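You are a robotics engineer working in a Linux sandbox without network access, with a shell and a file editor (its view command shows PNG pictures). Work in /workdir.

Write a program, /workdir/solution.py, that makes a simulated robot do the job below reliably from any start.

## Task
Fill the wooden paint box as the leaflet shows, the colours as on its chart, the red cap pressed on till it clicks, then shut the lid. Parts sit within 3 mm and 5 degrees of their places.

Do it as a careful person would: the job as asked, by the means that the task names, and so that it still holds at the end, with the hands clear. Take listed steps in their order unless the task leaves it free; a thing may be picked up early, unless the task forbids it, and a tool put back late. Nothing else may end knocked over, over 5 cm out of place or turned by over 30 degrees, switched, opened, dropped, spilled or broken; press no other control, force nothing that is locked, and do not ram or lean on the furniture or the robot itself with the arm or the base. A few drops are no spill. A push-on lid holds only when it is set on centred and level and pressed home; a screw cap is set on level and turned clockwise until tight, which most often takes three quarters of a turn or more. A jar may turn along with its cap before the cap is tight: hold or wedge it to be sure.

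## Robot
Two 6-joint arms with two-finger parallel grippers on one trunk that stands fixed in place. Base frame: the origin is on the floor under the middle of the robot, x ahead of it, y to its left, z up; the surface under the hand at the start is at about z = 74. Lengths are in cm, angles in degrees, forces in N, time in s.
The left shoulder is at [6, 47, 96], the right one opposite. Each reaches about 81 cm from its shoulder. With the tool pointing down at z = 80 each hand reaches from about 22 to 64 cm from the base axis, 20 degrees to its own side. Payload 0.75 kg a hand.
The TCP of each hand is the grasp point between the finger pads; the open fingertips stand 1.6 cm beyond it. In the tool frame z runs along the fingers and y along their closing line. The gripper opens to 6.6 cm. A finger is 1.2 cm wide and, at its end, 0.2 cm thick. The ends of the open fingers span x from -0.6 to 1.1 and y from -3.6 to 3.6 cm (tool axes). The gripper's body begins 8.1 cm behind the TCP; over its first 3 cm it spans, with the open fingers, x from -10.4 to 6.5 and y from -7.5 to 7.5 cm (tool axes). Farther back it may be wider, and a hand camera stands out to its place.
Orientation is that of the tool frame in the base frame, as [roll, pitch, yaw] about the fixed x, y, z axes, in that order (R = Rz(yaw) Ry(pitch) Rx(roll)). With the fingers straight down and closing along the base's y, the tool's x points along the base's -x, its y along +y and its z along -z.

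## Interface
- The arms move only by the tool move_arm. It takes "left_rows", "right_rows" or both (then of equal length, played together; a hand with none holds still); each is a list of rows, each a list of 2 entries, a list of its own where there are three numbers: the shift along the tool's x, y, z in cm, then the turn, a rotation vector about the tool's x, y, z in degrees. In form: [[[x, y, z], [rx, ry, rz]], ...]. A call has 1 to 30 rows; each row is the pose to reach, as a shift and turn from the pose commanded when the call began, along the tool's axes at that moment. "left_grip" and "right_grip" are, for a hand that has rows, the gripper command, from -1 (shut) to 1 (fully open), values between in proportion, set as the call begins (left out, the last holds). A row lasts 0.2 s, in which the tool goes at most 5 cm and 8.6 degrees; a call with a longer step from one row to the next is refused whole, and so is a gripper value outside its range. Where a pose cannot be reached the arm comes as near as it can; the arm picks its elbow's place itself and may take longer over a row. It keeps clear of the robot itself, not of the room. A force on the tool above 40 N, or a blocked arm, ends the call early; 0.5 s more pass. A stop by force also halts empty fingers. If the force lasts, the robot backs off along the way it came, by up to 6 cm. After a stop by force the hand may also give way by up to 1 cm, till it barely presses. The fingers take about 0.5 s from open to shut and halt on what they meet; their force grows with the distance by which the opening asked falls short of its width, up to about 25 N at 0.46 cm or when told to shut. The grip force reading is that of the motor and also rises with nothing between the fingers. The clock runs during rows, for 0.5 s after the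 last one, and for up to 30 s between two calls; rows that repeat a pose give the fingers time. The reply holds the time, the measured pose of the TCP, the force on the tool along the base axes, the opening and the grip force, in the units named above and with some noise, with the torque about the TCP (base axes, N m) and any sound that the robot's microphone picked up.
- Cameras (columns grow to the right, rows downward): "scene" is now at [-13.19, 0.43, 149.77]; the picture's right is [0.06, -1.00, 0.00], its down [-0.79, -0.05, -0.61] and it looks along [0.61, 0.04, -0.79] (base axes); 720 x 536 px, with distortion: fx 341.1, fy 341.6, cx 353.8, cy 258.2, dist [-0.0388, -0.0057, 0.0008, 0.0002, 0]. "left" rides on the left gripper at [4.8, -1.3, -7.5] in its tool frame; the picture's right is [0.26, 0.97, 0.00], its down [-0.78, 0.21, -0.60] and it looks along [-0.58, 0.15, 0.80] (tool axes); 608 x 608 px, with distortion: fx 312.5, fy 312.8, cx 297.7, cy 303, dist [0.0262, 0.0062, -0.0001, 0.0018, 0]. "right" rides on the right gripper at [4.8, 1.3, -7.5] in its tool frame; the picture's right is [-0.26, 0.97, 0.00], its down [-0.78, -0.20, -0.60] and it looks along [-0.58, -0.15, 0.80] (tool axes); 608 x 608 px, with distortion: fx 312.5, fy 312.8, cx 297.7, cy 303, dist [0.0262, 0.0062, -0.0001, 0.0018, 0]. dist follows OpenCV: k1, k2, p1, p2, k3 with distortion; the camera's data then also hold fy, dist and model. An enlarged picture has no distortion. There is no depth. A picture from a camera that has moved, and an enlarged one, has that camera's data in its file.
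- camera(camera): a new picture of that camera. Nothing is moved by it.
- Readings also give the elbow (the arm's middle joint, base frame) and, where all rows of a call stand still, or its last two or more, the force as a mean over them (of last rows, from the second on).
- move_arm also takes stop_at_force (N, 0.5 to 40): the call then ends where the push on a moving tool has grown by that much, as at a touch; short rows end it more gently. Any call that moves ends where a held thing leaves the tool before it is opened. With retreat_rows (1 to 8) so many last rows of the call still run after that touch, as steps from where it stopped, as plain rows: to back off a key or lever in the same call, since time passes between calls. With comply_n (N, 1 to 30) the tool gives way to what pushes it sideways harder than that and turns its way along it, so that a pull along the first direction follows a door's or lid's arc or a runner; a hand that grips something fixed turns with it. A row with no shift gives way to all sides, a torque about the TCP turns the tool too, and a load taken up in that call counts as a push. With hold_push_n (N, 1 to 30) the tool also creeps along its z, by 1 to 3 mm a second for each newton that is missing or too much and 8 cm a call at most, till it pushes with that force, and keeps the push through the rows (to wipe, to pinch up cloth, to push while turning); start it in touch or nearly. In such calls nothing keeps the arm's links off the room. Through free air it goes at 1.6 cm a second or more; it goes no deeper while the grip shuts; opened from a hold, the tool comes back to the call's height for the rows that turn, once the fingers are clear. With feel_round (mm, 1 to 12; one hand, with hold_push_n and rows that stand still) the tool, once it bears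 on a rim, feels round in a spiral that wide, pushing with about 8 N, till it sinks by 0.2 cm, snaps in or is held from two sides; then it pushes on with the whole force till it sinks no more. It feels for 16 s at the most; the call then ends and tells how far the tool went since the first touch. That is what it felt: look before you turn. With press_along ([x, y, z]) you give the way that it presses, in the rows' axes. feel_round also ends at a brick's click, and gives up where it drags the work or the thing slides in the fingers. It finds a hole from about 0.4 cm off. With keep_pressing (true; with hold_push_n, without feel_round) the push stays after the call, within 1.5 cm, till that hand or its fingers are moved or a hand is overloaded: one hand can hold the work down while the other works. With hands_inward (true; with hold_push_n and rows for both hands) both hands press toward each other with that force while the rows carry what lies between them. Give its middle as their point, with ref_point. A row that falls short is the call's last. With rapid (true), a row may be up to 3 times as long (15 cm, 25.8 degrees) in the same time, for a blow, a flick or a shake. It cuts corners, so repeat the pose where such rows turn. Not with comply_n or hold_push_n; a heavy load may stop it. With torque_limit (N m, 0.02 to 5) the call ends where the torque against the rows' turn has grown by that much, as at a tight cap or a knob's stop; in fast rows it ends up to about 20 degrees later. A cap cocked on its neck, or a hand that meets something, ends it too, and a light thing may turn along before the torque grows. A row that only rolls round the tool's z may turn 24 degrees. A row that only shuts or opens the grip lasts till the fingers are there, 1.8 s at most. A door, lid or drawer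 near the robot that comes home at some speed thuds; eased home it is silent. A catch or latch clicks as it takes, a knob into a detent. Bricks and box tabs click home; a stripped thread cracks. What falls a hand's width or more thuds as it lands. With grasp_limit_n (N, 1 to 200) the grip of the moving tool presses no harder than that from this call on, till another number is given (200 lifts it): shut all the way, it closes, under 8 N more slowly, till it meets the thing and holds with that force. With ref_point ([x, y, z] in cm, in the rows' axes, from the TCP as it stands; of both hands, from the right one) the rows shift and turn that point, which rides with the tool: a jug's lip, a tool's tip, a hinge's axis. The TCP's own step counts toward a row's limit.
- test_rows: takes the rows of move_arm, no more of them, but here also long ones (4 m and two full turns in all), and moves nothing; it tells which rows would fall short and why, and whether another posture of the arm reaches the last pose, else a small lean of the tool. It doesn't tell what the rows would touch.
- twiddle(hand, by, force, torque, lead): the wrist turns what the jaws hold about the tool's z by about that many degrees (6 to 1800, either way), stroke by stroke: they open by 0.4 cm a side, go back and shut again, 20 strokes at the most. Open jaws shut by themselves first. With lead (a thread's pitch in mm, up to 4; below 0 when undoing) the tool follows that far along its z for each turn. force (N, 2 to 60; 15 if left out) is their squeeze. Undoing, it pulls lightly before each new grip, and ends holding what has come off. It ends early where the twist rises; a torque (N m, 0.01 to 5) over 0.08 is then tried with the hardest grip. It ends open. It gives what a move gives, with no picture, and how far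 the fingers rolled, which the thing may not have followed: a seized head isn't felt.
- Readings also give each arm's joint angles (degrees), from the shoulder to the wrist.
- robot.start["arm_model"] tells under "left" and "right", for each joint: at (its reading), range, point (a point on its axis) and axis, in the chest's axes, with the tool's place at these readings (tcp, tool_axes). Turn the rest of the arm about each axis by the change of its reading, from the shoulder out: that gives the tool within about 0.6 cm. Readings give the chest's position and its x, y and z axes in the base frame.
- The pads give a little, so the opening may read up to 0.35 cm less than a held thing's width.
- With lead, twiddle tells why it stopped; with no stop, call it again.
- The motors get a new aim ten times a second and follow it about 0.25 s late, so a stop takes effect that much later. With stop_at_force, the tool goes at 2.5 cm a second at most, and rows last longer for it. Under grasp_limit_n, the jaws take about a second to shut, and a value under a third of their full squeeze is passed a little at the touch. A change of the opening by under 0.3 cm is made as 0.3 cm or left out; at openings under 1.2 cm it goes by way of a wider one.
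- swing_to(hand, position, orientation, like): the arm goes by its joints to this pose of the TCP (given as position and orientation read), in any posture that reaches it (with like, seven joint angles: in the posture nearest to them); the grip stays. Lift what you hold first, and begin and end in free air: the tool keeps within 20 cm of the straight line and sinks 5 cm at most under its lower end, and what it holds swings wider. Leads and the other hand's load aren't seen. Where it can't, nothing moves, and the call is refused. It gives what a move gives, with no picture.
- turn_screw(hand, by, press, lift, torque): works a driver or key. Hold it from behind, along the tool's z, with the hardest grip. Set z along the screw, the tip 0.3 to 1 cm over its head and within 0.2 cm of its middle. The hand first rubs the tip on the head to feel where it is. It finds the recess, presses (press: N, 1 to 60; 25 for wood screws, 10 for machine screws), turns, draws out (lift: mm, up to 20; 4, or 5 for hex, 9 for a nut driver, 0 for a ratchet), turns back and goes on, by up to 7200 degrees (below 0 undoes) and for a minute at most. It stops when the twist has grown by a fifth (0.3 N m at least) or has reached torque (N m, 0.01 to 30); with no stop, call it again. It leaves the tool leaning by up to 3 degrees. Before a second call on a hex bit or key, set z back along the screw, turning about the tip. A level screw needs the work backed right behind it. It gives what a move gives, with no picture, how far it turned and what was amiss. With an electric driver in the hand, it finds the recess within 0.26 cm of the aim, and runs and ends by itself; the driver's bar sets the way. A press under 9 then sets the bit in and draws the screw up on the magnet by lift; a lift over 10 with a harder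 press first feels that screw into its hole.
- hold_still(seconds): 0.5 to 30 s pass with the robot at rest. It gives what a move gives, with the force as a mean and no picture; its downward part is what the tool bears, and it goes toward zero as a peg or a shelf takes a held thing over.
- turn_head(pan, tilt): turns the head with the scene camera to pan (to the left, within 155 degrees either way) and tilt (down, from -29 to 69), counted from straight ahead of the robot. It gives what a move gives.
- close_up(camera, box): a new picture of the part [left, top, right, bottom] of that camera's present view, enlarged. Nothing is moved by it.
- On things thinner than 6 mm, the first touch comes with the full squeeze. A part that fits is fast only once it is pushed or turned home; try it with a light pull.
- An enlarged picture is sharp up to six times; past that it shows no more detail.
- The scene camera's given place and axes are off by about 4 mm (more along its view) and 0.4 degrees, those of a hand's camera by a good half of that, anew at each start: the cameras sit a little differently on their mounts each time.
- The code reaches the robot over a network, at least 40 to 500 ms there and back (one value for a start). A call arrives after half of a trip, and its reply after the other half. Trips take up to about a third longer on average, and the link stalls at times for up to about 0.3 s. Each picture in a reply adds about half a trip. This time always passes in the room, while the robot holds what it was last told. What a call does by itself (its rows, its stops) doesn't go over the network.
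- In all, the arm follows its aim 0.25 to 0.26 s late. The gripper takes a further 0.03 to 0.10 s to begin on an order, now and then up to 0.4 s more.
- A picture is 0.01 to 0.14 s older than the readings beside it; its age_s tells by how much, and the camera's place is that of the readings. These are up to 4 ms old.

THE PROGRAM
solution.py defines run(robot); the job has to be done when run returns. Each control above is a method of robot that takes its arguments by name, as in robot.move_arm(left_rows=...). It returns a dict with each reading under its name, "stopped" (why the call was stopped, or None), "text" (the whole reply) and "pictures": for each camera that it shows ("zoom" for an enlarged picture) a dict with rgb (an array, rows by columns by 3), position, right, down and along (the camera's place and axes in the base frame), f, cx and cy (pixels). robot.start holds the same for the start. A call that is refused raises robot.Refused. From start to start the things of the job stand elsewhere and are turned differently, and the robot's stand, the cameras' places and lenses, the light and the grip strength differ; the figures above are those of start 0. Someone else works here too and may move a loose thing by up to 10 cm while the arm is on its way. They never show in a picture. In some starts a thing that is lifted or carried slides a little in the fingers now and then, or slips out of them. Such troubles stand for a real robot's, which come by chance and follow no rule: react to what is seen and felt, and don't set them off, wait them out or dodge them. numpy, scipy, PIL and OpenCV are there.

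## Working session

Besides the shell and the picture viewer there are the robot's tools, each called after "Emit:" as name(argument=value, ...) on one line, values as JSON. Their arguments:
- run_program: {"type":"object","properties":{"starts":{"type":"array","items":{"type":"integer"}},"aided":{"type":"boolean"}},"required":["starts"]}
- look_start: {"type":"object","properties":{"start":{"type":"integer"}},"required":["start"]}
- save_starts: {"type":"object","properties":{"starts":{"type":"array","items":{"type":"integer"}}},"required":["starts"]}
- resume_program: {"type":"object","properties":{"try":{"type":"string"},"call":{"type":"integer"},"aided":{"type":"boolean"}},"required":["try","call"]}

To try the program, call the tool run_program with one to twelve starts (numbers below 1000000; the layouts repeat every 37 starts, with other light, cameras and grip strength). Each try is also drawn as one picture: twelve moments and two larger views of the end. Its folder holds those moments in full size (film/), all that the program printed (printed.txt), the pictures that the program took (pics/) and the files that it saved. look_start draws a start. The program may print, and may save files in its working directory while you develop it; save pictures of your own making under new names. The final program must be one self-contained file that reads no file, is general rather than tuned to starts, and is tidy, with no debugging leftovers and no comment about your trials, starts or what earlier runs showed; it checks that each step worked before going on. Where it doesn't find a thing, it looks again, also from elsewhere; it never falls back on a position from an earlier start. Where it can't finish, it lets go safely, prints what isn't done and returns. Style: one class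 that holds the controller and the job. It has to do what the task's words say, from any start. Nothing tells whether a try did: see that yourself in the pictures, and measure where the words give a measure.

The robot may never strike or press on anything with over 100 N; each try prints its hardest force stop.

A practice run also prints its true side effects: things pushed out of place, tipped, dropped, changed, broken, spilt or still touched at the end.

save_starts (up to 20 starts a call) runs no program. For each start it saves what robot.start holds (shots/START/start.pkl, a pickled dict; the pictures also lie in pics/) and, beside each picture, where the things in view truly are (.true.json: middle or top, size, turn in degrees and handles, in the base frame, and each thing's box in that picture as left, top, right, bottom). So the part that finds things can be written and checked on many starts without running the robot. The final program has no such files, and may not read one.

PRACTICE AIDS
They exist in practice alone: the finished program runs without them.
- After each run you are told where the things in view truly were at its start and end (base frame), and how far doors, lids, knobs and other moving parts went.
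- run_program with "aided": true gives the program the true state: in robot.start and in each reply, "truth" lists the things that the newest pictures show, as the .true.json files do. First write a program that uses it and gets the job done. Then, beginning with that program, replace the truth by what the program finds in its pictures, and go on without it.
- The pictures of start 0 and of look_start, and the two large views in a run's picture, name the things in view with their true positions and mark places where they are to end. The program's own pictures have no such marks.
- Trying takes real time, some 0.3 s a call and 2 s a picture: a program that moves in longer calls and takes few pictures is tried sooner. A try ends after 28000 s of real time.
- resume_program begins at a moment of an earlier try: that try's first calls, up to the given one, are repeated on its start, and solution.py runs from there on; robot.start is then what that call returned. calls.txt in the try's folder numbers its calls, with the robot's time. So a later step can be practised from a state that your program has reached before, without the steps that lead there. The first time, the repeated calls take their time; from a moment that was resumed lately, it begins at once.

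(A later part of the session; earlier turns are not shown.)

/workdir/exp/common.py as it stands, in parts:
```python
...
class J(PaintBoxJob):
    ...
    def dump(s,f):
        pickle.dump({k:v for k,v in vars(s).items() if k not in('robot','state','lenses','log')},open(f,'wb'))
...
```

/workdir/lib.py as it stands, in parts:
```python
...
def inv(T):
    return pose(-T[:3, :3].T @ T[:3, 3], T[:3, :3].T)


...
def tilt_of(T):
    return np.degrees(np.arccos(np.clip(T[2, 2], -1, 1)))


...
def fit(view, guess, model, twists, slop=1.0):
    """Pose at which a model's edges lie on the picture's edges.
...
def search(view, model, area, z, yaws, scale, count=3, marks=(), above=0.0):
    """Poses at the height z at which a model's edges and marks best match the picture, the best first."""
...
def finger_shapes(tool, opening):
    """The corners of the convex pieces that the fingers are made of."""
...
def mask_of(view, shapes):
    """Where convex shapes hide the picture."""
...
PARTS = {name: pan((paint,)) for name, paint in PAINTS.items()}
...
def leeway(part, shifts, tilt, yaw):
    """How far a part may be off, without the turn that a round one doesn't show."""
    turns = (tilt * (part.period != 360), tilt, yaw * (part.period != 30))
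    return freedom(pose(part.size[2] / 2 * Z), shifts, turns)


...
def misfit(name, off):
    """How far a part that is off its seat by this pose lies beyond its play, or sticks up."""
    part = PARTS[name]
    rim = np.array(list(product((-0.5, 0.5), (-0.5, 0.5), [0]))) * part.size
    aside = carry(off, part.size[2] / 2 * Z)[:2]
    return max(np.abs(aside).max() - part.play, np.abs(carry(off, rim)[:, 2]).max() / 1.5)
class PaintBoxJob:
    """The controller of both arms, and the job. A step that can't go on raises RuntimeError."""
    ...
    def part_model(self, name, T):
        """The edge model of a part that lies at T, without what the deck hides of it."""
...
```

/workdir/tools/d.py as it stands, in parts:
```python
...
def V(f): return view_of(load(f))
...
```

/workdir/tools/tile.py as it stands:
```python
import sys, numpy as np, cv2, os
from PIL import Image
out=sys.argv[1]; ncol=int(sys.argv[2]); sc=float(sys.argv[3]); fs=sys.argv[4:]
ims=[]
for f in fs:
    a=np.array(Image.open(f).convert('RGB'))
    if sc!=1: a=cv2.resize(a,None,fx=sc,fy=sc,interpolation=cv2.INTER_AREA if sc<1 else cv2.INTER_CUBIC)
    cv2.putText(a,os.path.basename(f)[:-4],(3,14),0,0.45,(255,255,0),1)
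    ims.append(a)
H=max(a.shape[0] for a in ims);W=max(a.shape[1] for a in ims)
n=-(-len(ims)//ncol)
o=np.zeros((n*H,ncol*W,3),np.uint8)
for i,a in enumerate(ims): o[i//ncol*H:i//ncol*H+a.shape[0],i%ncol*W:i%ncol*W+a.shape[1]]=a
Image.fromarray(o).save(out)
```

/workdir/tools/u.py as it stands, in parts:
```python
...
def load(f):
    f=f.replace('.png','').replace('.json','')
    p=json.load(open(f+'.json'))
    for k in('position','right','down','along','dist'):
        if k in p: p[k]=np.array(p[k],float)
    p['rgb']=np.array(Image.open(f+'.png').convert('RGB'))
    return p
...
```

Emit:
run_program(starts=[157,145,147,144])

```text
start 157: the program ran to its end; ended at 1273 s after 825 calls; force stops 0; side effects: none; picture: runs/033_start157/film.png
truly, at the start (base frame, cm): wooden paint box middle [49.5, -14.6, 74.8], turned 16.0 degrees; yellow paint pan middle [32.6, 9.0, 75.2], turned -92.0 degrees; orange paint pan middle [56.6, 29.3, 74.8], turned -126.0 degrees; red paint pan middle [46.4, 9.1, 75.2], turned -87.0 degrees; pink paint pan middle [32.6, 14.8, 75.2], turned -93.0 degrees; purple paint pan middle [54.0, 14.7, 75.2], turned -41.0 degrees; blue paint pan middle [36.2, 22.6, 75.2], turned 76.0 degrees; teal paint pan middle [38.7, 16.2, 75.2], turned 79.0 degrees; green paint pan middle [39.5, 9.0, 75.2], turned -90.0 degrees; beige paint pan middle [53.3, 9.1, 75.2], turned -85.0 degrees; brown paint pan middle [42.6, 22.1, 75.2], turned 49.0 degrees; grey paint pan middle [46.4, 14.9, 75.2], turned -83.0 degrees; black paint pan middle [27.4, 29.5, 74.8], turned -161.0 degrees; mixing dish middle [42.6, -53.9, 74.8], turned -17.0 degrees; lifting pad middle [46.2, -43.8, 75.7], turned -57.0 degrees; water pot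 middle [30.9, -43.7, 75.8], turned -44.0 degrees
truly, at the end (base frame, cm): wooden paint box middle [40.1, -9.5, 74.8], turned -95.0 degrees; yellow paint pan middle [45.5, 1.4, 75.7], turned -95.0 degrees; orange paint pan middle [45.2, -1.6, 75.7], turned -95.0 degrees; red paint pan middle [44.9, -4.4, 75.7], turned -95.0 degrees; pink paint pan middle [44.7, -7.3, 75.7], turned 85.0 degrees; purple paint pan middle [44.4, -10.2, 75.7], turned -95.0 degrees; blue paint pan middle [44.1, -13.1, 75.7], turned -95.0 degrees; teal paint pan middle [40.2, 1.8, 75.7], turned 85.0 degrees; green paint pan middle [39.9, -1.1, 75.7], turned -95.0 degrees; beige paint pan middle [39.7, -3.9, 75.7], turned -95.0 degrees; brown paint pan middle [39.5, -6.8, 75.7], turned -95.0 degrees; grey paint pan middle [39.1, -9.8, 75.7], turned -95.0 degrees; black paint pan middle [38.9, -12.6, 75.7], turned 85.0 degrees; sundries board middle [42.5, -39.0, 74.8], turned -90.0 degrees; blue sieve middle [53.5, -67.7, 75.5], turned -120.0 degrees; red sieve middle [53.5, -78.5, 75.5], turned -69.0 degrees
The paint box is filled and shut.

start 145: the program ran to its end; ended at 1422 s after 910 calls; force stops 0; side effects: none; picture: runs/033_start145/film.png
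truly, at the start (base frame, cm): wooden paint box middle [37.9, -10.7, 74.8], turned -91.0 degrees; yellow paint pan middle [29.0, 10.0, 75.2], turned -95.0 degrees; orange paint pan middle [42.0, 29.4, 74.8], turned -35.0 degrees; red paint pan middle [42.8, 9.2, 75.2], turned -91.0 degrees; pink paint pan middle [29.3, 15.8, 75.2], turned -96.0 degrees; purple paint pan middle [43.4, 20.8, 75.2], turned -98.0 degrees; blue paint pan middle [50.3, 20.4, 75.2], turned -89.0 degrees; teal paint pan middle [38.2, 15.0, 75.2], turned -145.0 degrees; green paint pan middle [35.9, 9.6, 75.2], turned -93.0 degrees; beige paint pan middle [49.7, 8.9, 75.2], turned -89.0 degrees; brown paint pan middle [34.9, 21.8, 75.2], turned 175.0 degrees; grey paint pan middle [49.3, 29.1, 74.8], turned -79.0 degrees; black paint pan middle [28.7, 23.1, 75.2], turned -162.0 degrees; mixing dish middle [45.9, -50.7, 75.3], turned -173.0 degrees; lifting pad middle [43.9, -44.7, 75.7], turned 130.0 degrees; water pot middle [28.1, -50.1, 75.5], turned 78.0 degrees
truly, at the end (base frame, cm): wooden paint box middle [41.3, -8.4, 74.8], turned -92.0 degrees; yellow paint pan middle [46.1, 2.7, 75.7], turned 88.0 degrees; orange paint pan middle [46.0, -0.2, 75.7], turned 88.0 degrees; red paint pan middle [45.9, -3.1, 75.7], turned -92.0 degrees; pink paint pan middle [45.7, -6.0, 75.7], turned 88.0 degrees; purple paint pan middle [45.6, -8.9, 75.7], turned -92.0 degrees; teal paint pan middle [40.8, 2.9, 75.7], turned -92.0 degrees; green paint pan middle [40.7, 0.0, 75.7], turned -92.0 degrees; brown paint pan middle [40.4, -5.8, 75.7], turned -92.0 degrees; black paint pan middle [40.2, -11.6, 75.7], turned -92.0 degrees; sundries board middle [42.4, -38.9, 74.8], turned -89.0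 degrees; blue sieve middle [53.5, -67.7, 75.5], turned -120.0 degrees; red sieve middle [53.5, -78.5, 75.5], turned -69.0 degrees
Trying again: the pot is not where it was.
The paint box is filled and shut.

start 147: the program ran to its end; ended at 1318 s after 865 calls; force stops 0; side effects: none; picture: runs/033_start147/film.png
truly, at the start (base frame, cm): wooden paint box middle [44.7, -13.2, 74.8], turned -89.0 degrees; yellow paint pan middle [41.1, 9.6, 75.2], turned -94.0 degrees; orange paint pan middle [66.1, 29.1, 74.8], turned 61.0 degrees; red paint pan middle [54.8, 9.0, 75.2], turned -90.0 degrees; pink paint pan middle [41.3, 15.4, 75.2], turned -95.0 degrees; purple paint pan middle [55.3, 20.6, 75.2], turned -97.0 degrees; blue paint pan middle [63.1, 17.3, 75.2], turned 58.0 degrees; teal paint pan middle [48.2, 15.1, 75.2], turned -90.0 degrees; green paint pan middle [48.0, 9.3, 75.2], turned -92.0 degrees; beige paint pan middle [61.7, 8.7, 75.2], turned -88.0 degrees; brown paint pan middle [48.4, 20.9, 75.2], turned -92.0 degrees; grey paint pan middle [55.1, 14.8, 75.2], turned -86.0 degrees; black paint pan middle [41.5, 21.2, 75.2], turned -96.0 degrees; mixing dish middle [50.0, -35.0, 75.6], turned -90.0 degrees; lifting pad middle [44.9, -52.0, 74.9], turned -42.0 degrees; water pot middle [39.5, -39.7, 75.8], turned -63.0 degrees
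truly, at the end (base frame, cm): wooden paint box middle [43.7, -13.8, 74.8], turned -93.0 degrees; yellow paint pan middle [48.8, -2.8, 75.7], turned -93.0 degrees; orange paint pan middle [48.6, -5.7, 75.7], turned 86.0 degrees; red paint pan middle [48.4, -8.6, 75.7], turned -94.0 degrees; pink paint pan middle [48.2, -11.5, 75.7], turned -93.0 degrees; purple paint pan middle [48.0, -14.3, 75.7], turned -93.0 degrees; blue paint pan middle [47.8, -17.2, 75.7], turned 86.0 degrees; teal paint pan middle [43.5, -2.5, 75.7], turned -94.0 degrees; green paint pan middle [43.3, -5.4, 75.7], turned -93.0 degrees; beige paint pan middle [43.1, -8.3, 75.7], turned -93.0 degrees; brown paint pan middle [42.9, -11.1, 75.7], turned -94.0 degrees; grey paint pan middle [42.7, -14.1, 75.7], turned -93.0 degrees; black paint pan middle [42.5, -17.0, 75.7], turned 86.0 degrees; mixing dish middle [47.5, -23.1, 75.7], turned 86.0 degrees; travel brush middle [38.5, -9.0, 75.5], turned 177.0 degrees; gum vial middle [37.7, -22.5, 75.8], turned 177.0 degrees
Trying again: the yellow is not where it was.
The paint box is filled and shut.

start 144: the program ran to its end; ended at 1265 s after 704 calls; force stops 0; side effects: none; picture: runs/033_start144/film.png
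truly, at the start (base frame, cm): wooden paint box middle [58.3, -1.0, 74.8], turned 112.0 degrees; yellow paint pan middle [45.2, 20.5, 75.2], turned -91.0 degrees; orange paint pan middle [63.3, 26.8, 75.2], turned -180.0 degrees; red paint pan middle [59.0, 20.7, 75.2], turned -87.0 degrees; pink paint pan middle [44.4, 31.6, 75.2], turned -41.0 degrees; purple paint pan middle [58.8, 32.3, 75.2], turned -94.0 degrees; blue paint pan middle [65.7, 32.4, 75.2], turned -85.0 degrees; teal paint pan middle [50.7, 32.6, 75.2], turned -67.0 degrees; green paint pan middle [52.1, 20.6, 75.2], turned -89.0 degrees; beige paint pan middle [65.9, 20.8, 75.2], turned -85.0 degrees; brown paint pan middle [43.2, 39.4, 74.8], turned -86.0 degrees; grey paint pan middle [58.9, 26.5, 75.2], turned -83.0 degrees; black paint pan middle [51.4, 39.3, 74.8], turned 166.0 degrees; mixing dish middle [55.0, -25.0, 75.6], turned -90.0 degrees; lifting pad middle [57.0, -39.9, 75.5], turned 166.0 degrees; water pot middle [60.4, -31.8, 75.8], turned -100.0 degrees
truly, at the end (base frame, cm): wooden paint box middle [48.2, 1.7, 74.8], turned -107.0 degrees; orange paint pan middle [54.8, 8.5, 75.7], turned -107.0 degrees; red paint pan middle [54.0, 5.8, 75.7], turned -107.0 degrees; pink paint pan middle [53.1, 3.1, 76.0], turned 73.0 degrees; purple paint pan middle [52.3, 0.2, 75.7], turned -107.0 degrees; blue paint pan middle [51.4, -2.6, 75.7], turned -107.0 degrees; teal paint pan middle [50.5, 12.8, 75.7], turned -107.0 degrees; green paint pan middle [49.7, 10.1, 75.7], turned -107.0 degrees; beige paint pan middle [48.9, 7.3, 75.7], turned -107.0 degrees; brown paint pan middle [48.1, 4.5, 75.7], turned 73.0 degrees; grey paint pan middle [47.2, 1.8, 75.7], turned -107.0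 degrees; black paint pan middle [46.4, -1.0, 75.7], turned -107.0 degrees; mixing dish middle [49.7, -8.2, 75.7], turned 73.0 degrees; lifting pad middle [44.1, -8.7, 75.8], turned -107.0 degrees; water pot middle [45.3, -4.7, 75.9], turned -55.0 degrees; water pot cap middle [45.3, -4.7, 76.7], turned -54.0 degrees
The paint box is filled and shut.
```

```bash
cd /workdir; grep -E "pink" runs/033_start144/log.txt | cut -c1-230; for s in 157 145 147 144; do echo == $s; grep -E "ERR|STOP|TEXT|SOUND" runs/033_start$s/log.txt | cut -c1-200 | head -20;  echo over $(grep -c " over " runs/033_start$s/log.txt); done
```

```text
 390.7 #202 PLAN pink left az 90 lean -22 cost 7.9 stage None
 402.8 #206 sight pink [ 0.26 -0.09 -0.03] [-0.3 -0.3  0.5] met 0.87 n 332 disc 0.03 
 406.4 #209 sight pink [ 0.01  0.01 -0.02] [ 0.2  0.2 -0.1] met 0.82 n 313 disc 0.05 
 410.6 #212 grip pink [-0.05  0.   -0.11] [ 0.1 -0.1 -0. ]
 427.0 #218 load pink [0.02 0.02 0.04] [0.2 0.1 0.1] met 0.89 n 260 disc 0.07 tilt 11
 428.8 #219 over pink (1, -1) corner [-0.29  0.21  0.34] rot [ 5.9  9.7 -0.1] F [2.2, -1.7, 3.1] w 2.28 q [  49.   61.   47.  -24.   56. -133.] trim [-0.04  0.03 -0.01  0.01 -0.13  0.05]
 431.4 #221 settled pink (1, -1) corner [-0.22  0.28 -0.32] rot [6.1 9.4 0.1] F [-5.4, 6.1, 0.9] w 2.28 q [  49.   62.   47.  -25.   55. -133.] trim [-0.07  0.04 -0.05 -0.   -0.05 -0.06]
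 433.0 #222 pushed pink (1, -1) corner [-0.01 -0.12 -0.6 ] rot [5.6 8.8 0.5] F [8.8, -4.6, -3.1] w 2.28 q [  49.   61.   48.  -24.   54. -132.] trim [-0.07  0.04 -0.05 -0.   -0.05 -0.06]
 434.7 #223 sunk pink (1, -1) corner [ 0.04 -0.24 -0.87] rot [5.  8.4 1. ] F [1.6, 5.0, 6.0] w 2.28 q [  49.   62.   47.  -23.   55. -132.] trim [-0.07  0.04 -0.05 -0.   -0.05 -0.06]
 437.2 #224 seat pink (1, -1) corner [ 0.14 -0.27 -0.81] rot [-0.5 -0.4  0.4] F [6.0, -4.8, 2.5] w 2.28 q [  45.   61.   47.   -9.   53. -141.] trim [-0.07  0.04 -0.05 -0.   -0.05 -0.06]
 445.4 #230 seated pink [ 0.06 -0.05 -0.01] [ 0.   0.1 -0.1] met 0.96 n 303 disc 0.03 
 445.4 #230 snug pink snug 0.96 loose 0.95 discord 0.03 [ 0.03 -0.04 -0.  ] [ 0.3  1.2 -0.1]
1183.8 #674 seated pink [-0.15  0.2   0.08] [ 0.  -0.  -0.2] met 0.44 n 140 disc 0.03 
1183.8 #674 snug pink snug 0.44 loose 0.48 discord 0.05 [-0.39  0.11  0.21] [ 1.6 -1.4 -0.5]
1195.5 #677 seated pink [-0.18  0.05  0.04] [ 0.  -0.5 -0.1] met 0.75 n 236 disc 0.03 
1195.5 #677 snug pink snug 0.75 loose 0.86 discord 0.05 [ 0.15 -0.01  0.26] [ -0.2 -15.7  -0. ]
== 157
1122.7 #731 SOUND heard: snap
over 19
== 145
1026.7 #666 ERR pot the pot is not where it was
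1210.8 #788 SOUND heard: snap
1345.4 #874 STOP move_arm stopped in row 14 (right hand): the held thing left the tool; the commanded pose is now the measured one
1345.4 #874 TEXT stopped in row 14 (right hand): the held thing left the tool; the commanded pose is now the measured one
1407.9 #904 SOUND heard: thud
over 23
== 147
 189.8 #87 ERR yellow the yellow is not where it was
1177.9 #773 SOUND heard: snap
over 19
== 144
1060.2 #595 SOUND heard: snap
over 18
```

```bash
cd /workdir && awk '$1>445 && $1<640' runs/033_start144/log.txt | grep -vE "sight|grip|load| box " | cut -c1-200; python3 tools/tile.py view/a.png 3 0.6 runs/033_start144/n0230_seated_pink.jpg runs/033_start144/n0674_seated_pink.jpg runs/033_start144/n0677_seated_pink.jpg $(ls runs/033_start144/n0*_seated_purple.jpg | head -1) $(ls runs/033_start144/n0*_seated_blue.jpg | head -1) $(ls runs/033_start144/n0*_seated_brown.jpg | head -1)
```

```text
 445.4 #230 seated pink [ 0.06 -0.05 -0.01] [ 0.   0.1 -0.1] met 0.96 n 303 disc 0.03 
 445.4 #230 snug pink snug 0.96 loose 0.95 discord 0.03 [ 0.03 -0.04 -0.  ] [ 0.3  1.2 -0.1]
 445.4 #230 PLAN purple left az 270 lean 30 cost 12.1 stage None
 478.6 #247 over purple (1, -1) corner [-0.2   0.21  0.34] rot [ 6.1  9.5 -0.2] F [-10.7, 12.8, 3.5] w 2.28 q [ 52.  63.  45. -32.  53.  54.] trim [-0.05  0.11 -0.18  0.03  0.11 -0.05]
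 483.3 #251 settled purple (1, -1) corner [-0.23  0.28 -0.37] rot [ 6.2  9.6 -0.3] F [12.7, -16.7, -3.8] w 2.28 q [ 52.  63.  45. -32.  52.  54.] trim [-0.15  0.01  0.07 -0.37 -0.19  0.12]
 484.8 #252 pushed purple (1, -1) corner [ 0.03 -0.02 -0.44] rot [5.9 9.1 0.3] F [11.0, -8.9, -3.9] w 2.28 q [ 52.  63.  45. -32.  52.  55.] trim [-0.15  0.01  0.07 -0.37 -0.19  0.12]
 486.4 #253 sunk purple (1, -1) corner [ 0.05 -0.16 -0.85] rot [5.2 8.2 1. ] F [3.6, 1.7, 7.2] w 2.28 q [ 52.  64.  45. -31.  52.  55.] trim [-0.15  0.01  0.07 -0.37 -0.19  0.12]
 488.8 #254 seat purple (1, -1) corner [ 0.12 -0.21 -0.77] rot [-0.5 -0.5  0.6] F [10.4, -13.0, -0.5] w 2.28 q [ 49.  62.  46. -17.  49.  47.] trim [-0.15  0.01  0.07 -0.37 -0.19  0.12]
 497.3 #260 seated purple [ 0.03 -0.   -0.01] [0.1 0.  0. ] met 0.75 n 236 disc 0.06 
 497.3 #260 snug purple snug 0.75 loose 0.78 discord 0.06 [ 0.03  0.03 -0.04] [ 0.3  0.  -0.1]
 497.3 #260 PLAN blue left az 90 lean -15 cost 11.2 stage [43.    3.14]
 534.1 #281 PLAN blue right az 180 lean -15 cost 5.6 stage None
 572.5 #301 over blue (1, -1) corner [-0.3   0.22  0.23] rot [6.1 9.4 0.1] F [-8.7, -8.2, -0.5] w 3.68 q [ 41.  56.  54.  10.  50. 140.] trim [-0.07  0.18 -0.44  0.04  0.07  0.1 ]
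 575.1 #303 settled blue (1, -1) corner [-0.3   0.2  -0.29] rot [5.8 9.4 0.1] F [0.5, 0.4, -1.3] w 3.68 q [ 41.  57.  54.  10.  50. 139.] trim [-0.09  0.14 -0.34 -0.02 -0.12  0.11]
 576.5 #304 pushed blue (1, -1) corner [-0.05 -0.11 -0.4 ] rot [ 6.2  9.9 -0.1] F [16.1, 12.9, -6.1] w 3.68 q [ 41.  55.  57.  10.  48. 139.] trim [-0.09  0.14 -0.34 -0.02 -0.12  0.11]
 578.2 #305 sunk blue (1, -1) corner [-0.03 -0.12 -0.65] rot [6.4 9.7 0.3] F [-4.9, -4.6, 5.4] w 3.68 q [ 41.  56.  57.  10.  48. 139.] trim [-0.09  0.14 -0.34 -0.02 -0.12  0.11]
 580.6 #306 seat blue (1, -1) corner [ 0.06 -0.17 -0.73] rot [ 0.5 -0.1  0.3] F [-13.2, -12.0, 5.6] w 3.68 q [ 41.  71.  26.   7.  75. 144.] trim [-0.09  0.14 -0.34 -0.02 -0.12  0.11]
 588.9 #312 seated blue [ 0.02 -0.04 -0.01] [-0.   0.1  0.2] met 0.87 n 257 disc 0.11 
 588.9 #312 snug blue snug 0.87 loose 0.84 discord 0.11 [-0.02 -0.04 -0.  ] [-0.1  1.5  0.3]
 588.9 #312 PLAN teal left az 90 lean -7 cost 1.2 stage None
 621.8 #329 over teal (1, -1) corner [-0.31  0.28  0.39] rot [ 5.8  9.4 -0. ] F [-9.6, 9.7, 3.4] w 2.28 q [  42.   48.   68.  -15.   58. -143.] trim [ 0.05  0.04  0.03 -0.17 -0.08  0.16]
 624.5 #331 settled teal (1, -1) corner [-0.35  0.28 -0.26] rot [6.  9.4 0.1] F [2.4, -2.0, 2.0] w 2.28 q [  42.   49.   68.  -15.   57. -142.] trim [ 0.09  0.12 -0.08 -0.21 -0.02  0.18]
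 625.9 #332 pushed teal (1, -1) corner [ 0.1  -0.09 -0.42] rot [5.8 9.1 0.6] F [14.3, -7.7, -1.8] w 2.28 q [  42.   49.   69.  -15.   57. -141.] trim [ 0.09  0.12 -0.08 -0.21 -0.02  0.18]
 627.6 #333 sunk teal (1, -1) corner [ 0.15 -0.23 -0.87] rot [5.4 8.7 0.9] F [6.0, 2.1, 5.7] w 2.28 q [  42.   49.   69.  -14.   57. -141.] trim [ 0.09  0.12 -0.08 -0.21 -0.02  0.18]
 630.0 #334 seat teal (1, -1) corner [ 0.23 -0.31 -0.9 ] rot [-0.3 -0.   0.3] F [-11.8, 8.0, 6.1] w 2.28 q [  38.   50.   67.   -1.   58. -153.] trim [ 0.09  0.12 -0.08 -0.21 -0.02  0.18]
 637.1 #340 seated teal [ 0.    0.01 -0.06] [ 0.3  0.  -0.6] met 0.92 n 289 disc 0.06 
 637.1 #340 snug teal snug 0.92 loose 0.91 discord 0.06 [ 0.01  0.05 -0.02] [ 1.4 -0.4 -0.5]
 637.1 #340 PLAN green left az 0 lean -7 cost 2.1 stage None
```

View /workdir/view/a.png

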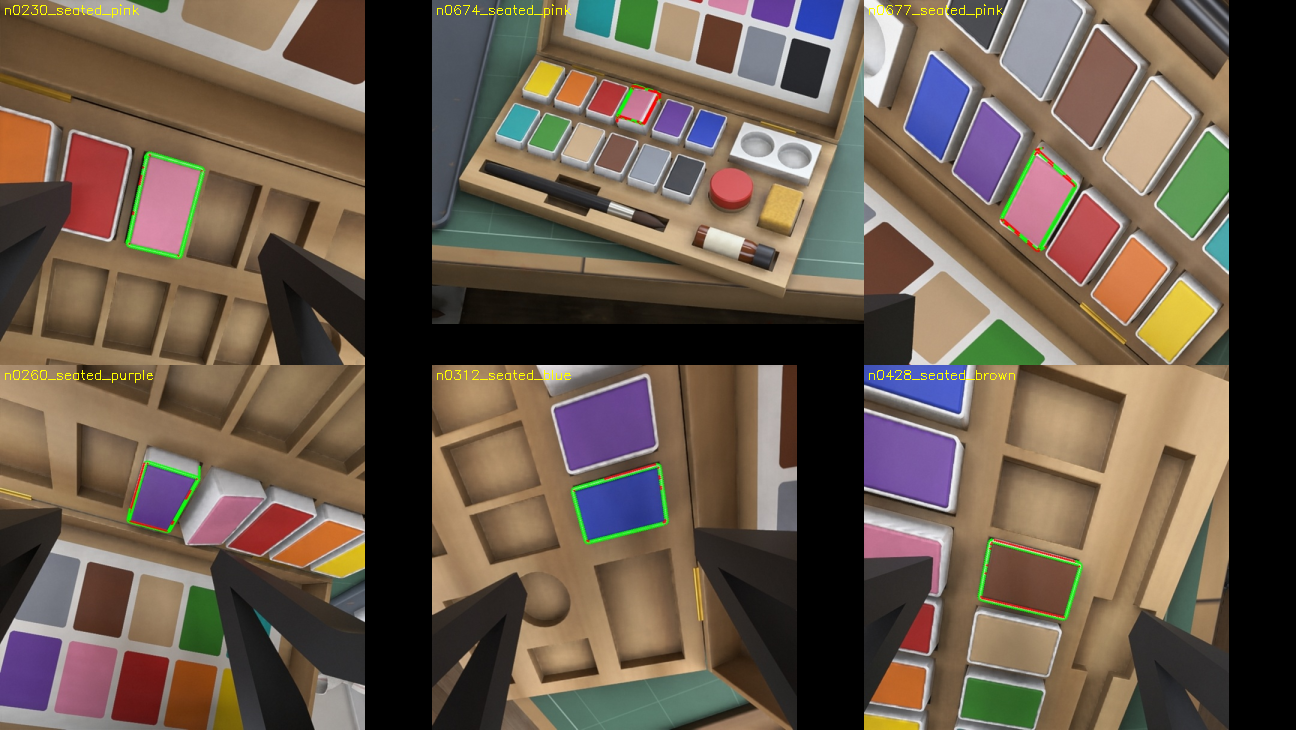

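```bash
cd /workdir && python3 - <<'E'
import re,glob,numpy as np
for f in sorted(glob.glob('runs/0[23]*/log.txt')):
    for l in open(f):
        m=re.search(r'#(\d+) snug (\w+) snug ([\d.]+) loose ([\d.]+) discord ([\d.]+) \[(.*?)\] \[(.*?)\]',l)
        if m:
            s,lo=float(m[3]),float(m[4]); p=np.array(m[6].split(),float); r=np.array(m[7].split(),float)
            if lo>s+.05 or s<.66 or np.abs(r[:2]).max()>4: print(f.split('/')[1],m[1],m[2],s,lo,p,r)
E
cat runs/0[23]*/log.txt | grep -c " snug "; awk '$1>1300' runs/033_start145/log.txt | grep -v -E "snug|seated" | cut -c1-200
```

```text
024_start2 429 black 0.63 0.61 [-0.01 -0.04  0.01] [ 0.3 -0.6 -0.7]
024_start2 583 purple 0.87 0.93 [0.06 0.13 0.05] [1.4 0.1 0.4]
024_start2 583 dish 0.7 0.8 [0.08 0.05 0.25] [0.7 1.2 1.3]
024_start2 583 cap 0.74 0.82 [0.21 0.01 0.06] [ 2.2 -0.1  0. ]
024_start2 583 brush 0.64 0.66 [0.24 0.   0.12] [0.  3.4 1.1]
024_start22 450 black 0.54 0.58 [ 0.   -0.06  0.01] [-0.6 -1.7 -0.1]
024_start22 605 black 0.57 0.68 [-0.02  0.03  0.02] [ 0.4 -0.3  0.1]
024_start22 605 pad 0.71 0.81 [ 0.01  0.07 -0.02] [0.4 1.  0.6]
024_start22 605 cap 0.78 0.93 [ 0.03 -0.08  0.08] [ 2.1 -0.2  0. ]
024_start33 357 green 0.77 0.84 [-0.03 -0.   -0.04] [-0.4 -0.4 -0.5]
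024_start33 840 brush 0.66 0.78 [0.24 0.1  0.15] [-0.   3.  -0.6]
024_start33 843 yellow 0.63 0.68 [0.06 0.04 0.02] [-0.2  1.9  1. ]
024_start33 843 orange 0.62 0.64 [0.07 0.08 0.  ] [-0.  -0.3  0.1]
024_start33 843 red 0.55 0.68 [0.03 0.01 0.02] [-0.2  2.3  0.8]
024_start33 843 purple 0.63 0.7 [-0.   -0.    0.01] [-0.   1.4  0.9]
024_start33 843 blue 0.6 0.62 [ 0.04  0.01 -0.02] [-0.   0.1  0.2]
024_start33 843 brown 0.62 0.54 [-0.02  0.07  0.03] [-0.2 -0.2  0.1]
024_start33 843 black 0.54 0.7 [ 0.05 -0.02 -0.01] [-1.8  0.9  1.3]
024_start33 843 pad 0.69 0.86 [0.09 0.05 0.04] [ 0.6 -1.7 -1.7]
024_start33 843 brush 0.66 0.79 [0.24 0.14 0.05] [0.  1.7 0. ]
024_start8 388 black 0.63 0.63 [ 0.02 -0.04 -0.02] [ 0.1 -0.3 -0.2]
024_start8 431 pot 0.63 0.72 [0.03 0.04 0.1 ] [3.2 0.5 0. ]
024_start8 750 brown 0.85 0.93 [ 0.06 -0.06 -0.05] [-0.4  0.5  1.1]
024_start8 750 pad 0.76 0.82 [0.07 0.01 0.01] [ 0.8 -1.8 -1.6]
027_start49 176 orange 0.87 0.94 [ 0.05 -0.02  0.04] [-0.8  1.   0.5]
027_start49 585 cap 0.82 0.79 [ 0.01 -0.03 -0.02] [ 1.1  6.5 -0. ]
027_start49 641 brush 0.75 0.63 [-0.22 -0.05  0.06] [0.  4.6 0.8]
027_start49 644 pad 0.81 0.89 [0.   0.11 0.06] [ 1.5 -0.4 -0.7]
027_start49 644 cap 0.76 0.93 [ 0.03 -0.02  0.1 ] [ 1.9  0.6 -0. ]
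027_start60 142 orange 0.77 0.9 [0.06 0.03 0.  ] [ 1.1 -0.5  0.3]
027_start60 499 black 0.65 0.65 [-0.03  0.02 -0.05] [ 0.1 -0.3  0.6]
027_start60 673 vial 0.72 0.71 [ 0.37 -0.04  0.68] [-0.  -4.7 -0.4]
027_start60 704 brush 0.79 0.58 [ 0.11 -0.05  0.43] [ 0.   4.6 -0.7]
027_start60 707 orange 0.6 0.62 [ 0.01  0.02 -0.01] [-0.2  0.1  0.3]
027_start60 707 purple 0.68 0.76 [ 0.01  0.02 -0.02] [ 0.7 -0.3  0.7]
027_start60 707 blue 0.7 0.77 [ 0.06  0.05 -0.  ] [0.4 0.1 0.9]
027_start60 707 teal 0.67 0.73 [-0.05  0.07  0.04] [-0.5  2.6  0.9]
027_start60 707 green 0.61 0.55 [-0.02  0.04  0.  ] [-0.3 -0.2  0.2]
027_start60 707 brown 0.63 0.65 [0.05 0.11 0.01] [0.9 1.6 1.4]
027_start60 707 black 0.65 0.57 [-0.    0.06  0.04] [ 0.7 -0.1 -0. ]
027_start60 707 brush 0.52 0.65 [ 0.07 -0.17 -0.04] [0.  3.6 0.5]
029_start60 456 brush 0.64 0.6 [ 0.22 -0.    0.18] [-0.   0.3  1.6]
030_start108 887 red 0.85 0.92 [-0.01  0.07  0.05] [-0.1  0.2  0.8]
030_start108 887 green 0.9 0.96 [-0.04  0.05  0.03] [-0.1  0.3  0.1]
030_start108 887 pad 0.76 0.83 [0.11 0.11 0.05] [ 1.1 -0.4 -0.3]
030_start108 887 brush 0.76 0.65 [0.07 0.06 0.11] [-0.   4.6  0.5]
030_start110 777 brush 0.65 0.58 [-0.26  0.05  0.51] [ 0.   1.9 -1.4]
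030_start110 780 orange 0.42 0.46 [-0.05  0.23  0.17] [ 2.3 -1.  -0.2]
030_start110 780 red 0.48 0.69 [0.18 0.14 0.1 ] [ -1.2 -16.8   0.3]
030_start110 780 cap 0.86 0.95 [ 0.02 -0.11  0.07] [ 1.4 -0.6  0. ]
030_start110 783 orange 0.42 0.37 [ 0.12  0.2  -0.22] [ 0.8 -9.2  0.2]
030_start114 274 blue 0.63 0.62 [-0.05 -0.04  0.02] [ 0.  -0.1 -0.1]
030_start114 411 brown 0.62 0.55 [ 0.02 -0.03  0.07] [-0.5 -0.7  0.1]
030_start114 467 black 0.58 0.58 [-0.01  0.03  0.04] [-0.7 -0.3 -0.1]
030_start114 656 brown 0.76 0.83 [0.01 0.08 0.03] [ 0.4 -0.4  0.6]
030_start114 656 cap 0.82 0.94 [ 0.01 -0.08  0.11] [ 1.6 -0.6 -0. ]
030_start120 604 brush 0.77 0.59 [-0.05 -0.    0.37] [-0.   5.1 -0.7]
030_start120 607 green 0.73 0.83 [ 0.11  0.01 -0.04] [ 0.3 -0.4  0.7]
030_start120 607 brush 0.55 0.58 [0.08 0.06 0.12] [ 0.   1.9 -0.3]
030_start120 624 brush 0.61 0.57 [-0.13 -0.    0.36] [ 0.  -2.8  0.1]
033_start144 674 yellow 0.62 0.67 [ 0.06 -0.05 -0.08] [-0.5  0.4  1. ]
033_start144 674 orange 0.58 0.69 [ 0.07 -0.03 -0.06] [1.3 1.1 1.2]
033_start144 674 pink 0.44 0.48 [-0.39  0.11  0.21] [ 1.6 -1.4 -0.5]
033_start144 674 blue 0.6 0.7 [ 0.03 -0.05 -0.04] [-0.4  0.7  1.2]
033_start144 674 teal 0.58 0.62 [ 0.11 -0.01 -0.1 ] [-0.4 -0.5  0.4]
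033_start144 674 green 0.55 0.56 [ 0.05 -0.   -0.08] [-0.6 -0.8  0.5]
033_start144 674 beige 0.76 0.83 [ 0.07  0.01 -0.02] [-0.3  1.1  1.1]
033_start144 674 black 0.62 0.66 [-0.01 -0.01  0.  ] [-0.6  1.3  1.4]
033_start144 674 brush 0.55 0.74 [0.19 0.08 0.16] [-0.   2.6  1.6]
033_start144 677 pink 0.75 0.86 [ 0.15 -0.01  0.26] [ -0.2 -15.7  -0. ]
033_start144 680 brush 0.65 0.61 [ 0.16 -0.06  0.37] [0.  2.6 0.3]
033_start145 546 brown 0.71 0.78 [-0.06 -0.07 -0.05] [-1.3 -1.2  0.2]
033_start145 861 cap 0.81 0.94 [ 0.09 -0.08  0.1 ] [ 1.2 -0.7  0. ]
033_start145 861 brush 0.63 0.54 [ 0.11 -0.6  -0.38] [-0.   0.4 -0.2]
033_start147 840 brush 0.6 0.69 [-0.11  0.12  0.32] [-0.   2.1 -0.6]
033_start147 843 cap 0.77 0.95 [ 0.05 -0.14  0.05] [ 1.8 -0.7 -0. ]
033_start147 843 brush 0.55 0.58 [ 0.05 -0.56 -0.39] [-0.   0.4 -0.3]
033_start157 804 brush 0.59 0.56 [ 0.15 -0.6  -0.4 ] [-0.   0.3 -0.1]
498
1304.7 #858 box box [-0.06 -0.02  0.04] [-0.1 -0.2  0.1] met 0.89 n 980  
1326.6 #865 box lid [-0.03  0.04  0.34] [ 0.7 -0.  -0. ] met 0.79 n 331  tilt 111
1337.0 #872 tab right 10.987651798681123 3.17
1340.8 #873 lid right [-0.39  0.01  0.07] [-0.1 -0.3 -0. ] 3.17
1345.4 #874 STOP move_arm stopped in row 14 (right hand): the held thing left the tool; the commanded pose is now the measured one
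1345.4 #874 TEXT stopped in row 14 (right hand): the held thing left the tool; the commanded pose is now the measured one
1355.2 #880 box lid [ 0.36 -0.8  -0.08] [-3.9  0.  -0.1] met 0.61 n 434  
1355.2 #880 lid angle 3.9219661917969164 [38.39 -8.84 75.45] [ -0.   -0.  -92.9]
1364.1 #883 box lid [-0.05  0.48 -0.03] [ 2.4 -0.   0.1] met 0.62 n 296  
1371.3 #886 tab right 9.324461803259187 0.0
1380.2 #891 box lid [-0.24  0.24 -0.05] [-54.9   0.1  -0.2] met 0.72 n 516  tilt 55
1380.2 #891 lid angle 54.863586785690956 [39.12 -8.58 75.33] [  0.   0. -93.]
1389.5 #894 box lid [-0.12  0.86  0.82] [ 3.1 -0.2  0.1] met 0.88 n 320  tilt 52
1400.5 #902 tab right 13.139505707574095 3.2
1404.2 #903 lid right [0.69 0.18 0.85] [-0.5  1.1 -0.1] 3.2
1407.9 #904 SOUND heard: thud
1407.9 #904 lid right [-0.1  -0.06  0.71] [-0.5  0.5  0.1] 3.17
1411.2 #905 lid right [-0.43 -0.04  0.42] [-0.5  0.1  0.3] 3.1
1421.5 #910 box lid [-0.07  0.6   0.48] [-0.3 -0.   0.6] met 0.79 n 565  
1421.5 #910 lid angle 0.3492114309311964 [40.88 -8.58 75.58] [  0.    0.  -92.2]
```

```bash
cd /workdir && R=runs/033_start145; python3 tools/tile.py view/a.png 3 0.6 $R/n0865_box_lid.jpg $R/n0880_box_lid.jpg $R/n0883_box_lid.jpg $R/n0891_box_lid.jpg $R/n0894_box_lid.jpg $R/n0910_box_lid.jpg; for f in runs/0[23]*/log.txt; do echo $f $(grep -E " (tab|lid) | box lid|thud" $f | cut -d' ' -f3- | sed -E 's/box lid .* met/met/; s/(\.[0-9])[0-9]{4,}/\1/g' | tr '\n' '|' | cut -c1-420); done | grep tab | tr -s ' '
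```

```text
runs/022_start12/log.txt #250 tab left 12.5 3.19|#252 lid left [0.02 0.1 0.06] [-0.2 -0. 0.1] 3.19|#253 lid left [0.11 0.03 0.23] [-0.3 -0. 0.1] 3.19|#254 lid left [-0.2 0.02 -0.03] [-0.2 -0.5 -0. ] 3.19|#255 lid left [-0.02 -0. -0.06] [-0. -0.3 -0.2] 3.19|#256 lid left [-0.04 -0.02 -0.12] [-0. -0.4 -0.2] 3.19|#257 SOUND heard: thud|#257 lid left [0.15 0.03 0.04] [-0.2 0. -0.1] 3.19|
runs/022_start33/log.txt #382 tab left 5.2 3.19|#384 lid left [ 0.69 -0.78 2.65] [ 0.9 3.5 -0.1] 0.0|
runs/022_start36/log.txt #287 tab right 25.2 3.17|#289 lid right [-0.19 0.04 0.12] [-0.4 -0.1 -0. ] 3.2|#290 lid right [-0.1 0.06 0.19] [-0.3 0.1 0. ] 3.2|#291 lid right [-0.35 0.05 0.07] [-0.4 0.2 0.4] 3.2|#292 lid right [-0.08 0.03 0.08] [-0.2 0.2 0.2] 3.2|#293 lid right [-0.14 0.03 0.02] [ 0. 0.2 -0.2] 3.2|#294 lid right [0.22 0.02 0.11] [0. 1. 1.2] 3.2|
runs/024_start33/log.txt met 0.84 n 404 |tab left 9.3 3.17|lid left [ 0.11 0.08 -0.04] [-0.2 0.1 -0.1] 3.19|lid left [-0.17 0.11 0.08] [-0.1 0.1 0.1] 3.19|lid left [ 0.04 0.15 -0.09] [0. 0.3 0.1] 3.19|lid left [ 0. 0.13 -0.15] [-0.2 0.4 0.2] 3.18|lid left [ 0.32 0.15 -0.65] [-0.1 0.7 0.1] 3.19|met 0.71 n 564 |lid angle 0.3 [48.35 1.95 75.59] [ 0. 0. -108.9]|
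runs/027_start49/log.txt #648 met 0.88 n 299 tilt 114|#657 tab left 10.1 3.18|#658 lid left [ 0.09 -0.01 0.02] [ 0.2 -0.4 0.1] 3.18|#659 lid left [0.03 0.07 0.19] [ 0.2 -0.1 0. ] 3.18|#660 lid left [-0.22 0.14 -0.2 ] [ 0.1 -0.2 0.2] 3.18|#661 lid left [ 0.01 0.11 -0.22] [ 0.1 -0.1 0.1] 3.18|#662 lid left [ 0. 0.1 -0.14] [-0.3 -0.1 0.3] 3.18|#667 met 0.75 n 594 |#667 lid angle 0.0 [43.33 0.84 76.07] [ 0. 0. -124.6]|
runs/030_start114/log.txt #660 met 0.88 n 372 tilt 112|#664 tab left 16.3 3.2|#665 lid left [-0.17 0.01 0.19] [ 0.1 0.1 -0.1] 3.2|lid left [-0.13 -0.04 0.12] [-0. 0.2 -0. ] 3.2|lid left [ 0.01 -0.05 -0.03] [-0. 0.3 -0.2] 3.2|lid left [ 0.13 -0.01 0.06] [-0.2 0.2 -0.1] 3.17|lid left [-0.21 -0.02 -0.3 ] [-0.3 -0.1 -0.2] 3.2|met 0.86 n 614 |lid angle 0.2 [38.05 9.34 75.66] [ 0. 0. -95.3]|
runs/033_start144/log.txt met 0.82 n 372 tilt 112|tab left 9.8 3.19|lid left [ 0.07 -0.02 -0.03] [ 0. 0.1 -0.1] 3.2|lid left [ 0.01 -0.02 0.12] [ 0.4 0.2 -0.2] 3.18|lid left [ 0.18 -0. -0.1 ] [ 0.1 0.4 -0. ] 3.19|lid left [ 0.06 -0.01 -0.05] [ 0. 0.3 -0. ] 3.2|lid left [ 0.31 0. -0.48] [0.1 0.3 0. ] 3.19|met 0.70 n 555 |lid angle 0.3 [48.07 1.71 75.24] [ 0. 0. -106.9]|
runs/033_start145/log.txt met 0.79 n 331 tilt 111|tab right 10.9 3.17|lid right [-0.39 0.01 0.07] [-0.1 -0.3 -0. ] 3.17|met 0.61 n 434 |lid angle 3.9 [38.39 -8.84 75.45] [ -0. -0. -92.9]|met 0.62 n 296 |tab right 9.3 0.0|met 0.72 n 516 tilt 55|lid angle 54.8 [39.12 -8.58 75.33] [ 0. 0. -93.]|met 0.88 n 320 tilt 52|tab right 13.1 3.2|lid right [0.69 0.18 0.85] [-0.5 1.1 -0.1] 3.2|SOUND heard: thud|lid right [-0.1 -0.06 0.71] [-
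runs/033_start147/log.txt met 0.78 n 297 tilt 111|tab right 22.7 3.19|lid right [-0.17 0.04 0.19] [0.2 0.1 0. ] 3.19|lid right [-0.21 0.03 0.19] [0.4 0.1 0.4] 3.19|lid right [-0.1 0.05 -0.05] [0.4 0.1 0.1] 3.18|lid right [ 0.02 0.16 -0.01] [ 0.1 -0. 0.4] 3.19|lid right [-0.23 0.16 -0.28] [ 0.1 -0.4 0. ] 3.19|met 0.77 n 553 |lid angle -0.0 [ 44.16 -13.45 75.76] [ 0. 0. -93.4]|
runs/033_start157/log.txt met 0.88 n 390 tilt 112|tab right 13.4 3.19|lid right [-0.42 0.01 0.2 ] [ 0.3 -0.3 0.3] 3.18|lid right [-0.44 -0.01 -0.02] [0.2 0. 0.4] 3.19|lid right [ 0.01 0.06 -0.1 ] [-0. 0.3 -0. ] 3.19|lid right [-0.02 0.15 -0.08] [0.1 0.2 0.2] 3.19|lid right [-0.25 0.17 -0.37] [ 0.3 -0.2 0.2] 3.19|met 0.77 n 554 |lid angle 0.3 [39.72 -9.26 75.32] [ -0. -0. -95.4]|
```

View /workdir/view/a.png

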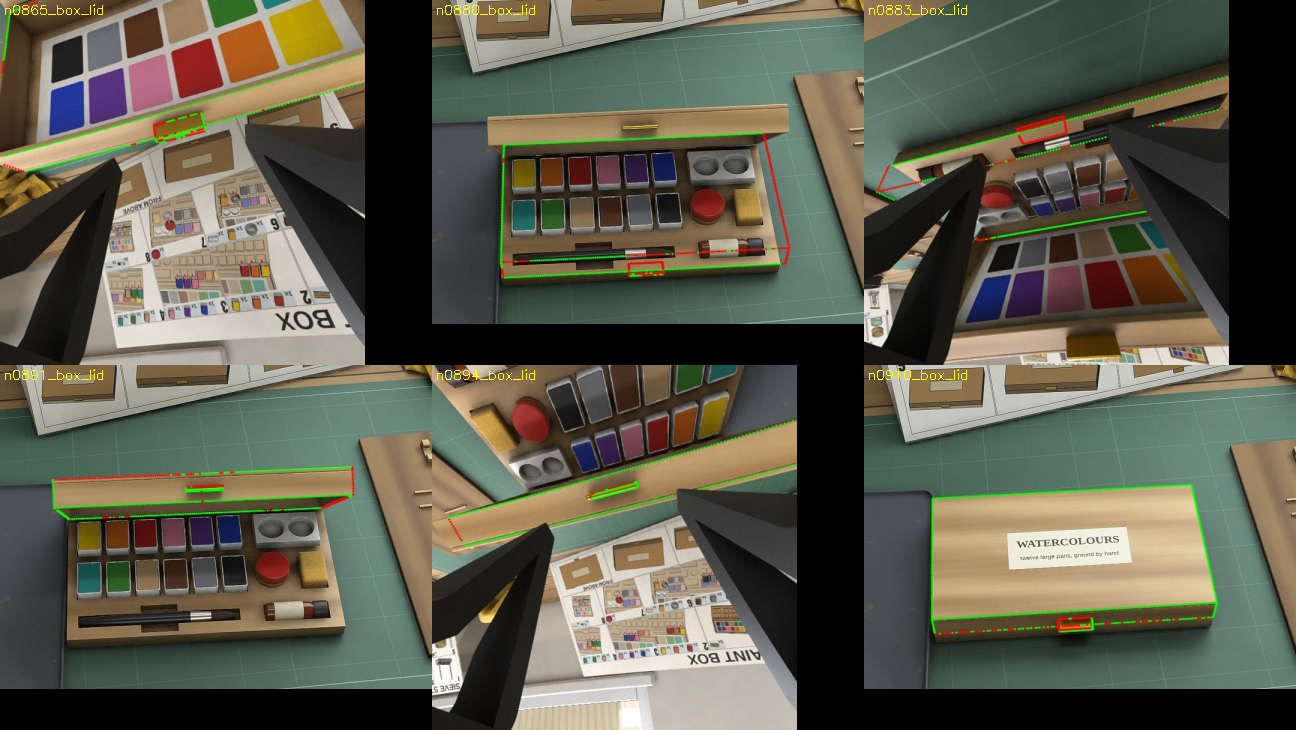

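```bash
cd /workdir && cat tools/notes.py; ls runs/033_start144/pics | sed -n '100,104p'; cat > tools/seat.py <<'E'
from d import *
from multiprocessing import Pool
def notes(run):
    f=open(f'runs/{run}/notes.pkl','rb'); out=[]
    while True:
        try: out.append(pickle.load(f))
        except EOFError: return out
def one(run):
    class R: start=pickle.load(open('shots/8/start.pkl','rb'))
    j=PaintBoxJob(R()); rows=[]
    pics={}
    for f in glob.glob(f'runs/{run}/pics/*_zoom.json'):
        d=json.load(open(f)); pics[(round(d['f'],1),round(d['cx'],1),round(d['cy'],1))]=f[:-5]
    for kind,name,v,guess,found,box,placed,op in notes(run):
        if kind!='seated': continue
        f=pics.get((round(v['focal'][0],1),round(v['centre'][0],1),round(v['centre'][1],1)))
        if f is None: continue
        view=V(f); vars(view).update(v); j.box=box; part=PARTS[name]; seat=guess
        if 'tool' in v:
            hand='left' if (inv(v['tool'])@v['pose'])[1,3]<0 else 'right'
            view.hidden=mask_of(view,finger_shapes(v['tool'],op[hand]))
        fits=[fit(view,seat,j.part_model(name,seat),t) for t in (leeway(part,(0.04+part.play,0.08,0.05),0.4,0.5),leeway(part,0.1+part.play,3,1.5),leeway(part,0.15+part.play,10,2))]
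        rows.append((run,os.path.basename(f)[:3],name,'tool' in v,[(x.met,tilt_of(inv(seat)@x.pose),misfit(name,inv(seat)@x.pose)) for x in fits]))
    return rows
if __name__=='__main__':
    cv2.setNumThreads(1)
    with Pool(2) as p: rows=sum(p.map(one,[os.path.basename(os.path.dirname(f)) for f in sorted(glob.glob('runs/0[23]*/notes.pkl')) if f[5:8]>='024']),[])
    pickle.dump(rows,open('/tmp/seat.pkl','wb')); print(len(rows))
    for run,n,name,hand,F in rows:
        if F[0][0]<.56 or any(m>F[0][0] and k>.22 for m,t,k in F[1:]) or F[0][2]>.22: print(run,n,name,'hand' if hand else 'scene',' | '.join('%.2f %2.0f %.2f'%f for f in F))
E
export OMP_NUM_THREADS=1 OPENBLAS_NUM_THREADS=1; time python3 tools/seat.py
```

```text
from d import *
def notes(run):
    """(kind,name,view,guess,fit,box,placed,openings) of a run; views are matched to the pictures by their pose"""
    out=[]; f=open(f'runs/{run}/notes.pkl','rb')
    while True:
        try: out.append(pickle.load(f))
        except EOFError: break
    return out
def pics(run):
    return [(f[:-5],json.load(open(f))) for f in sorted(glob.glob(f'runs/{run}/pics/*.json')) if 'true' not in f]
def view_for(run,note,st,P=None):
    kind,name,meta,guess,fp,box,placed,op=note
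    for f,js in (P or pics(run)):
        if abs(js['f']-meta['focal'][0])<1e-3 and abs(js['cx']-meta['centre'][0])<1e-3:
            v=V(f)
            for hand in HANDS:
                q=backward(hand,v.pose@inv(st['arms'][hand].camera))
                if np.abs(q-meta['angles']).max()<1e-3:
                    vars(v).update(meta); v.hand=hand; v.hidden=mask_of(v,finger_shapes(v.tool,op[hand])); v.file=f; return v
def state(run): return pickle.load(open(sorted(glob.glob(f'runs/{run}/state_*'),key=lambda f:int(f.split('state_')[1].split('_')[0]))[0],'rb'))
206_zoom.png
209_zoom.json
209_zoom.png
212_zoom.json
212_zoom.png
498
024_start2 637 pad scene 0.88  0 0.22 | 0.86  0 0.23 | 0.59  3 0.14
024_start2 637 dish scene 0.70  1 0.11 | 0.80  1 0.22 | 0.82  1 0.31
024_start2 637 vial scene 0.84  0 0.03 | 0.89  1 0.21 | 0.91  2 0.23
024_start22 493 black hand 0.54  0 0.03 | 0.58  2 0.05 | 0.58  2 0.05
024_start22 654 brush scene 0.77  0 0.04 | 0.80  2 0.29 | 0.60  1 0.27
024_start33 900 brush hand 0.62  0 0.08 | 0.78  3 0.40 | 0.71  3 0.48
024_start33 903 red scene 0.55  0 0.01 | 0.68  2 0.05 | 0.66  3 0.07
024_start33 903 black scene 0.54  0 0.01 | 0.70  2 0.06 | 0.70  2 0.06
024_start33 903 brush scene 0.66  0 0.09 | 0.79  2 0.19 | 0.74  5 0.50
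027_start60 762 brush scene 0.57  0 0.05 | 0.65  4 0.35 | 0.62  2 0.24
030_start110 705 pad hand 0.67  0 0.12 | 0.72  2 0.17 | 0.86 20 0.49
030_start110 833 orange scene 0.42  0 0.05 | 0.46  3 0.18 | 0.60 19 0.56
030_start110 833 red scene 0.48  0 0.18 | 0.69 17 0.33 | 0.70 18 0.35
030_start110 833 brush scene 0.73  1 0.07 | 0.74  2 0.23 | 0.54  2 0.47
030_start110 836 orange hand 0.42  0 0.09 | 0.37  9 0.29 | 0.68 22 0.57
030_start120 658 brush scene 0.55  0 0.05 | 0.58  2 0.25 | 0.59  3 0.31
033_start144 723 brush hand 0.72  0 0.01 | 0.61  1 0.50 | 0.76  2 0.32
033_start144 726 pink scene 0.44  0 0.15 | 0.48  2 0.36 | 0.40 14 0.45
033_start144 726 green scene 0.55  0 0.03 | 0.56  1 0.08 | 0.67  3 0.11
033_start144 726 vial scene 0.78  0 0.01 | 0.79  0 0.10 | 0.81  3 0.34
033_start144 726 brush scene 0.55  0 0.06 | 0.74  3 0.34 | 0.63  3 0.33
033_start144 729 pink hand 0.75  1 0.14 | 0.86 16 0.39 | 0.90 17 0.44
033_start147 895 brush hand 0.60  0 0.01 | 0.69  2 0.40 | 0.49 22 2.00
033_start147 898 brush scene 0.55  0 0.06 | 0.58  0 0.36 | 0.58  0 0.36
033_start157 658 blue hand 0.37  0 0.21 | 0.38  3 0.16 | 0.42 10 0.45
real	0m54.917s
user	1m36.964s
sys	0m0.888s
```

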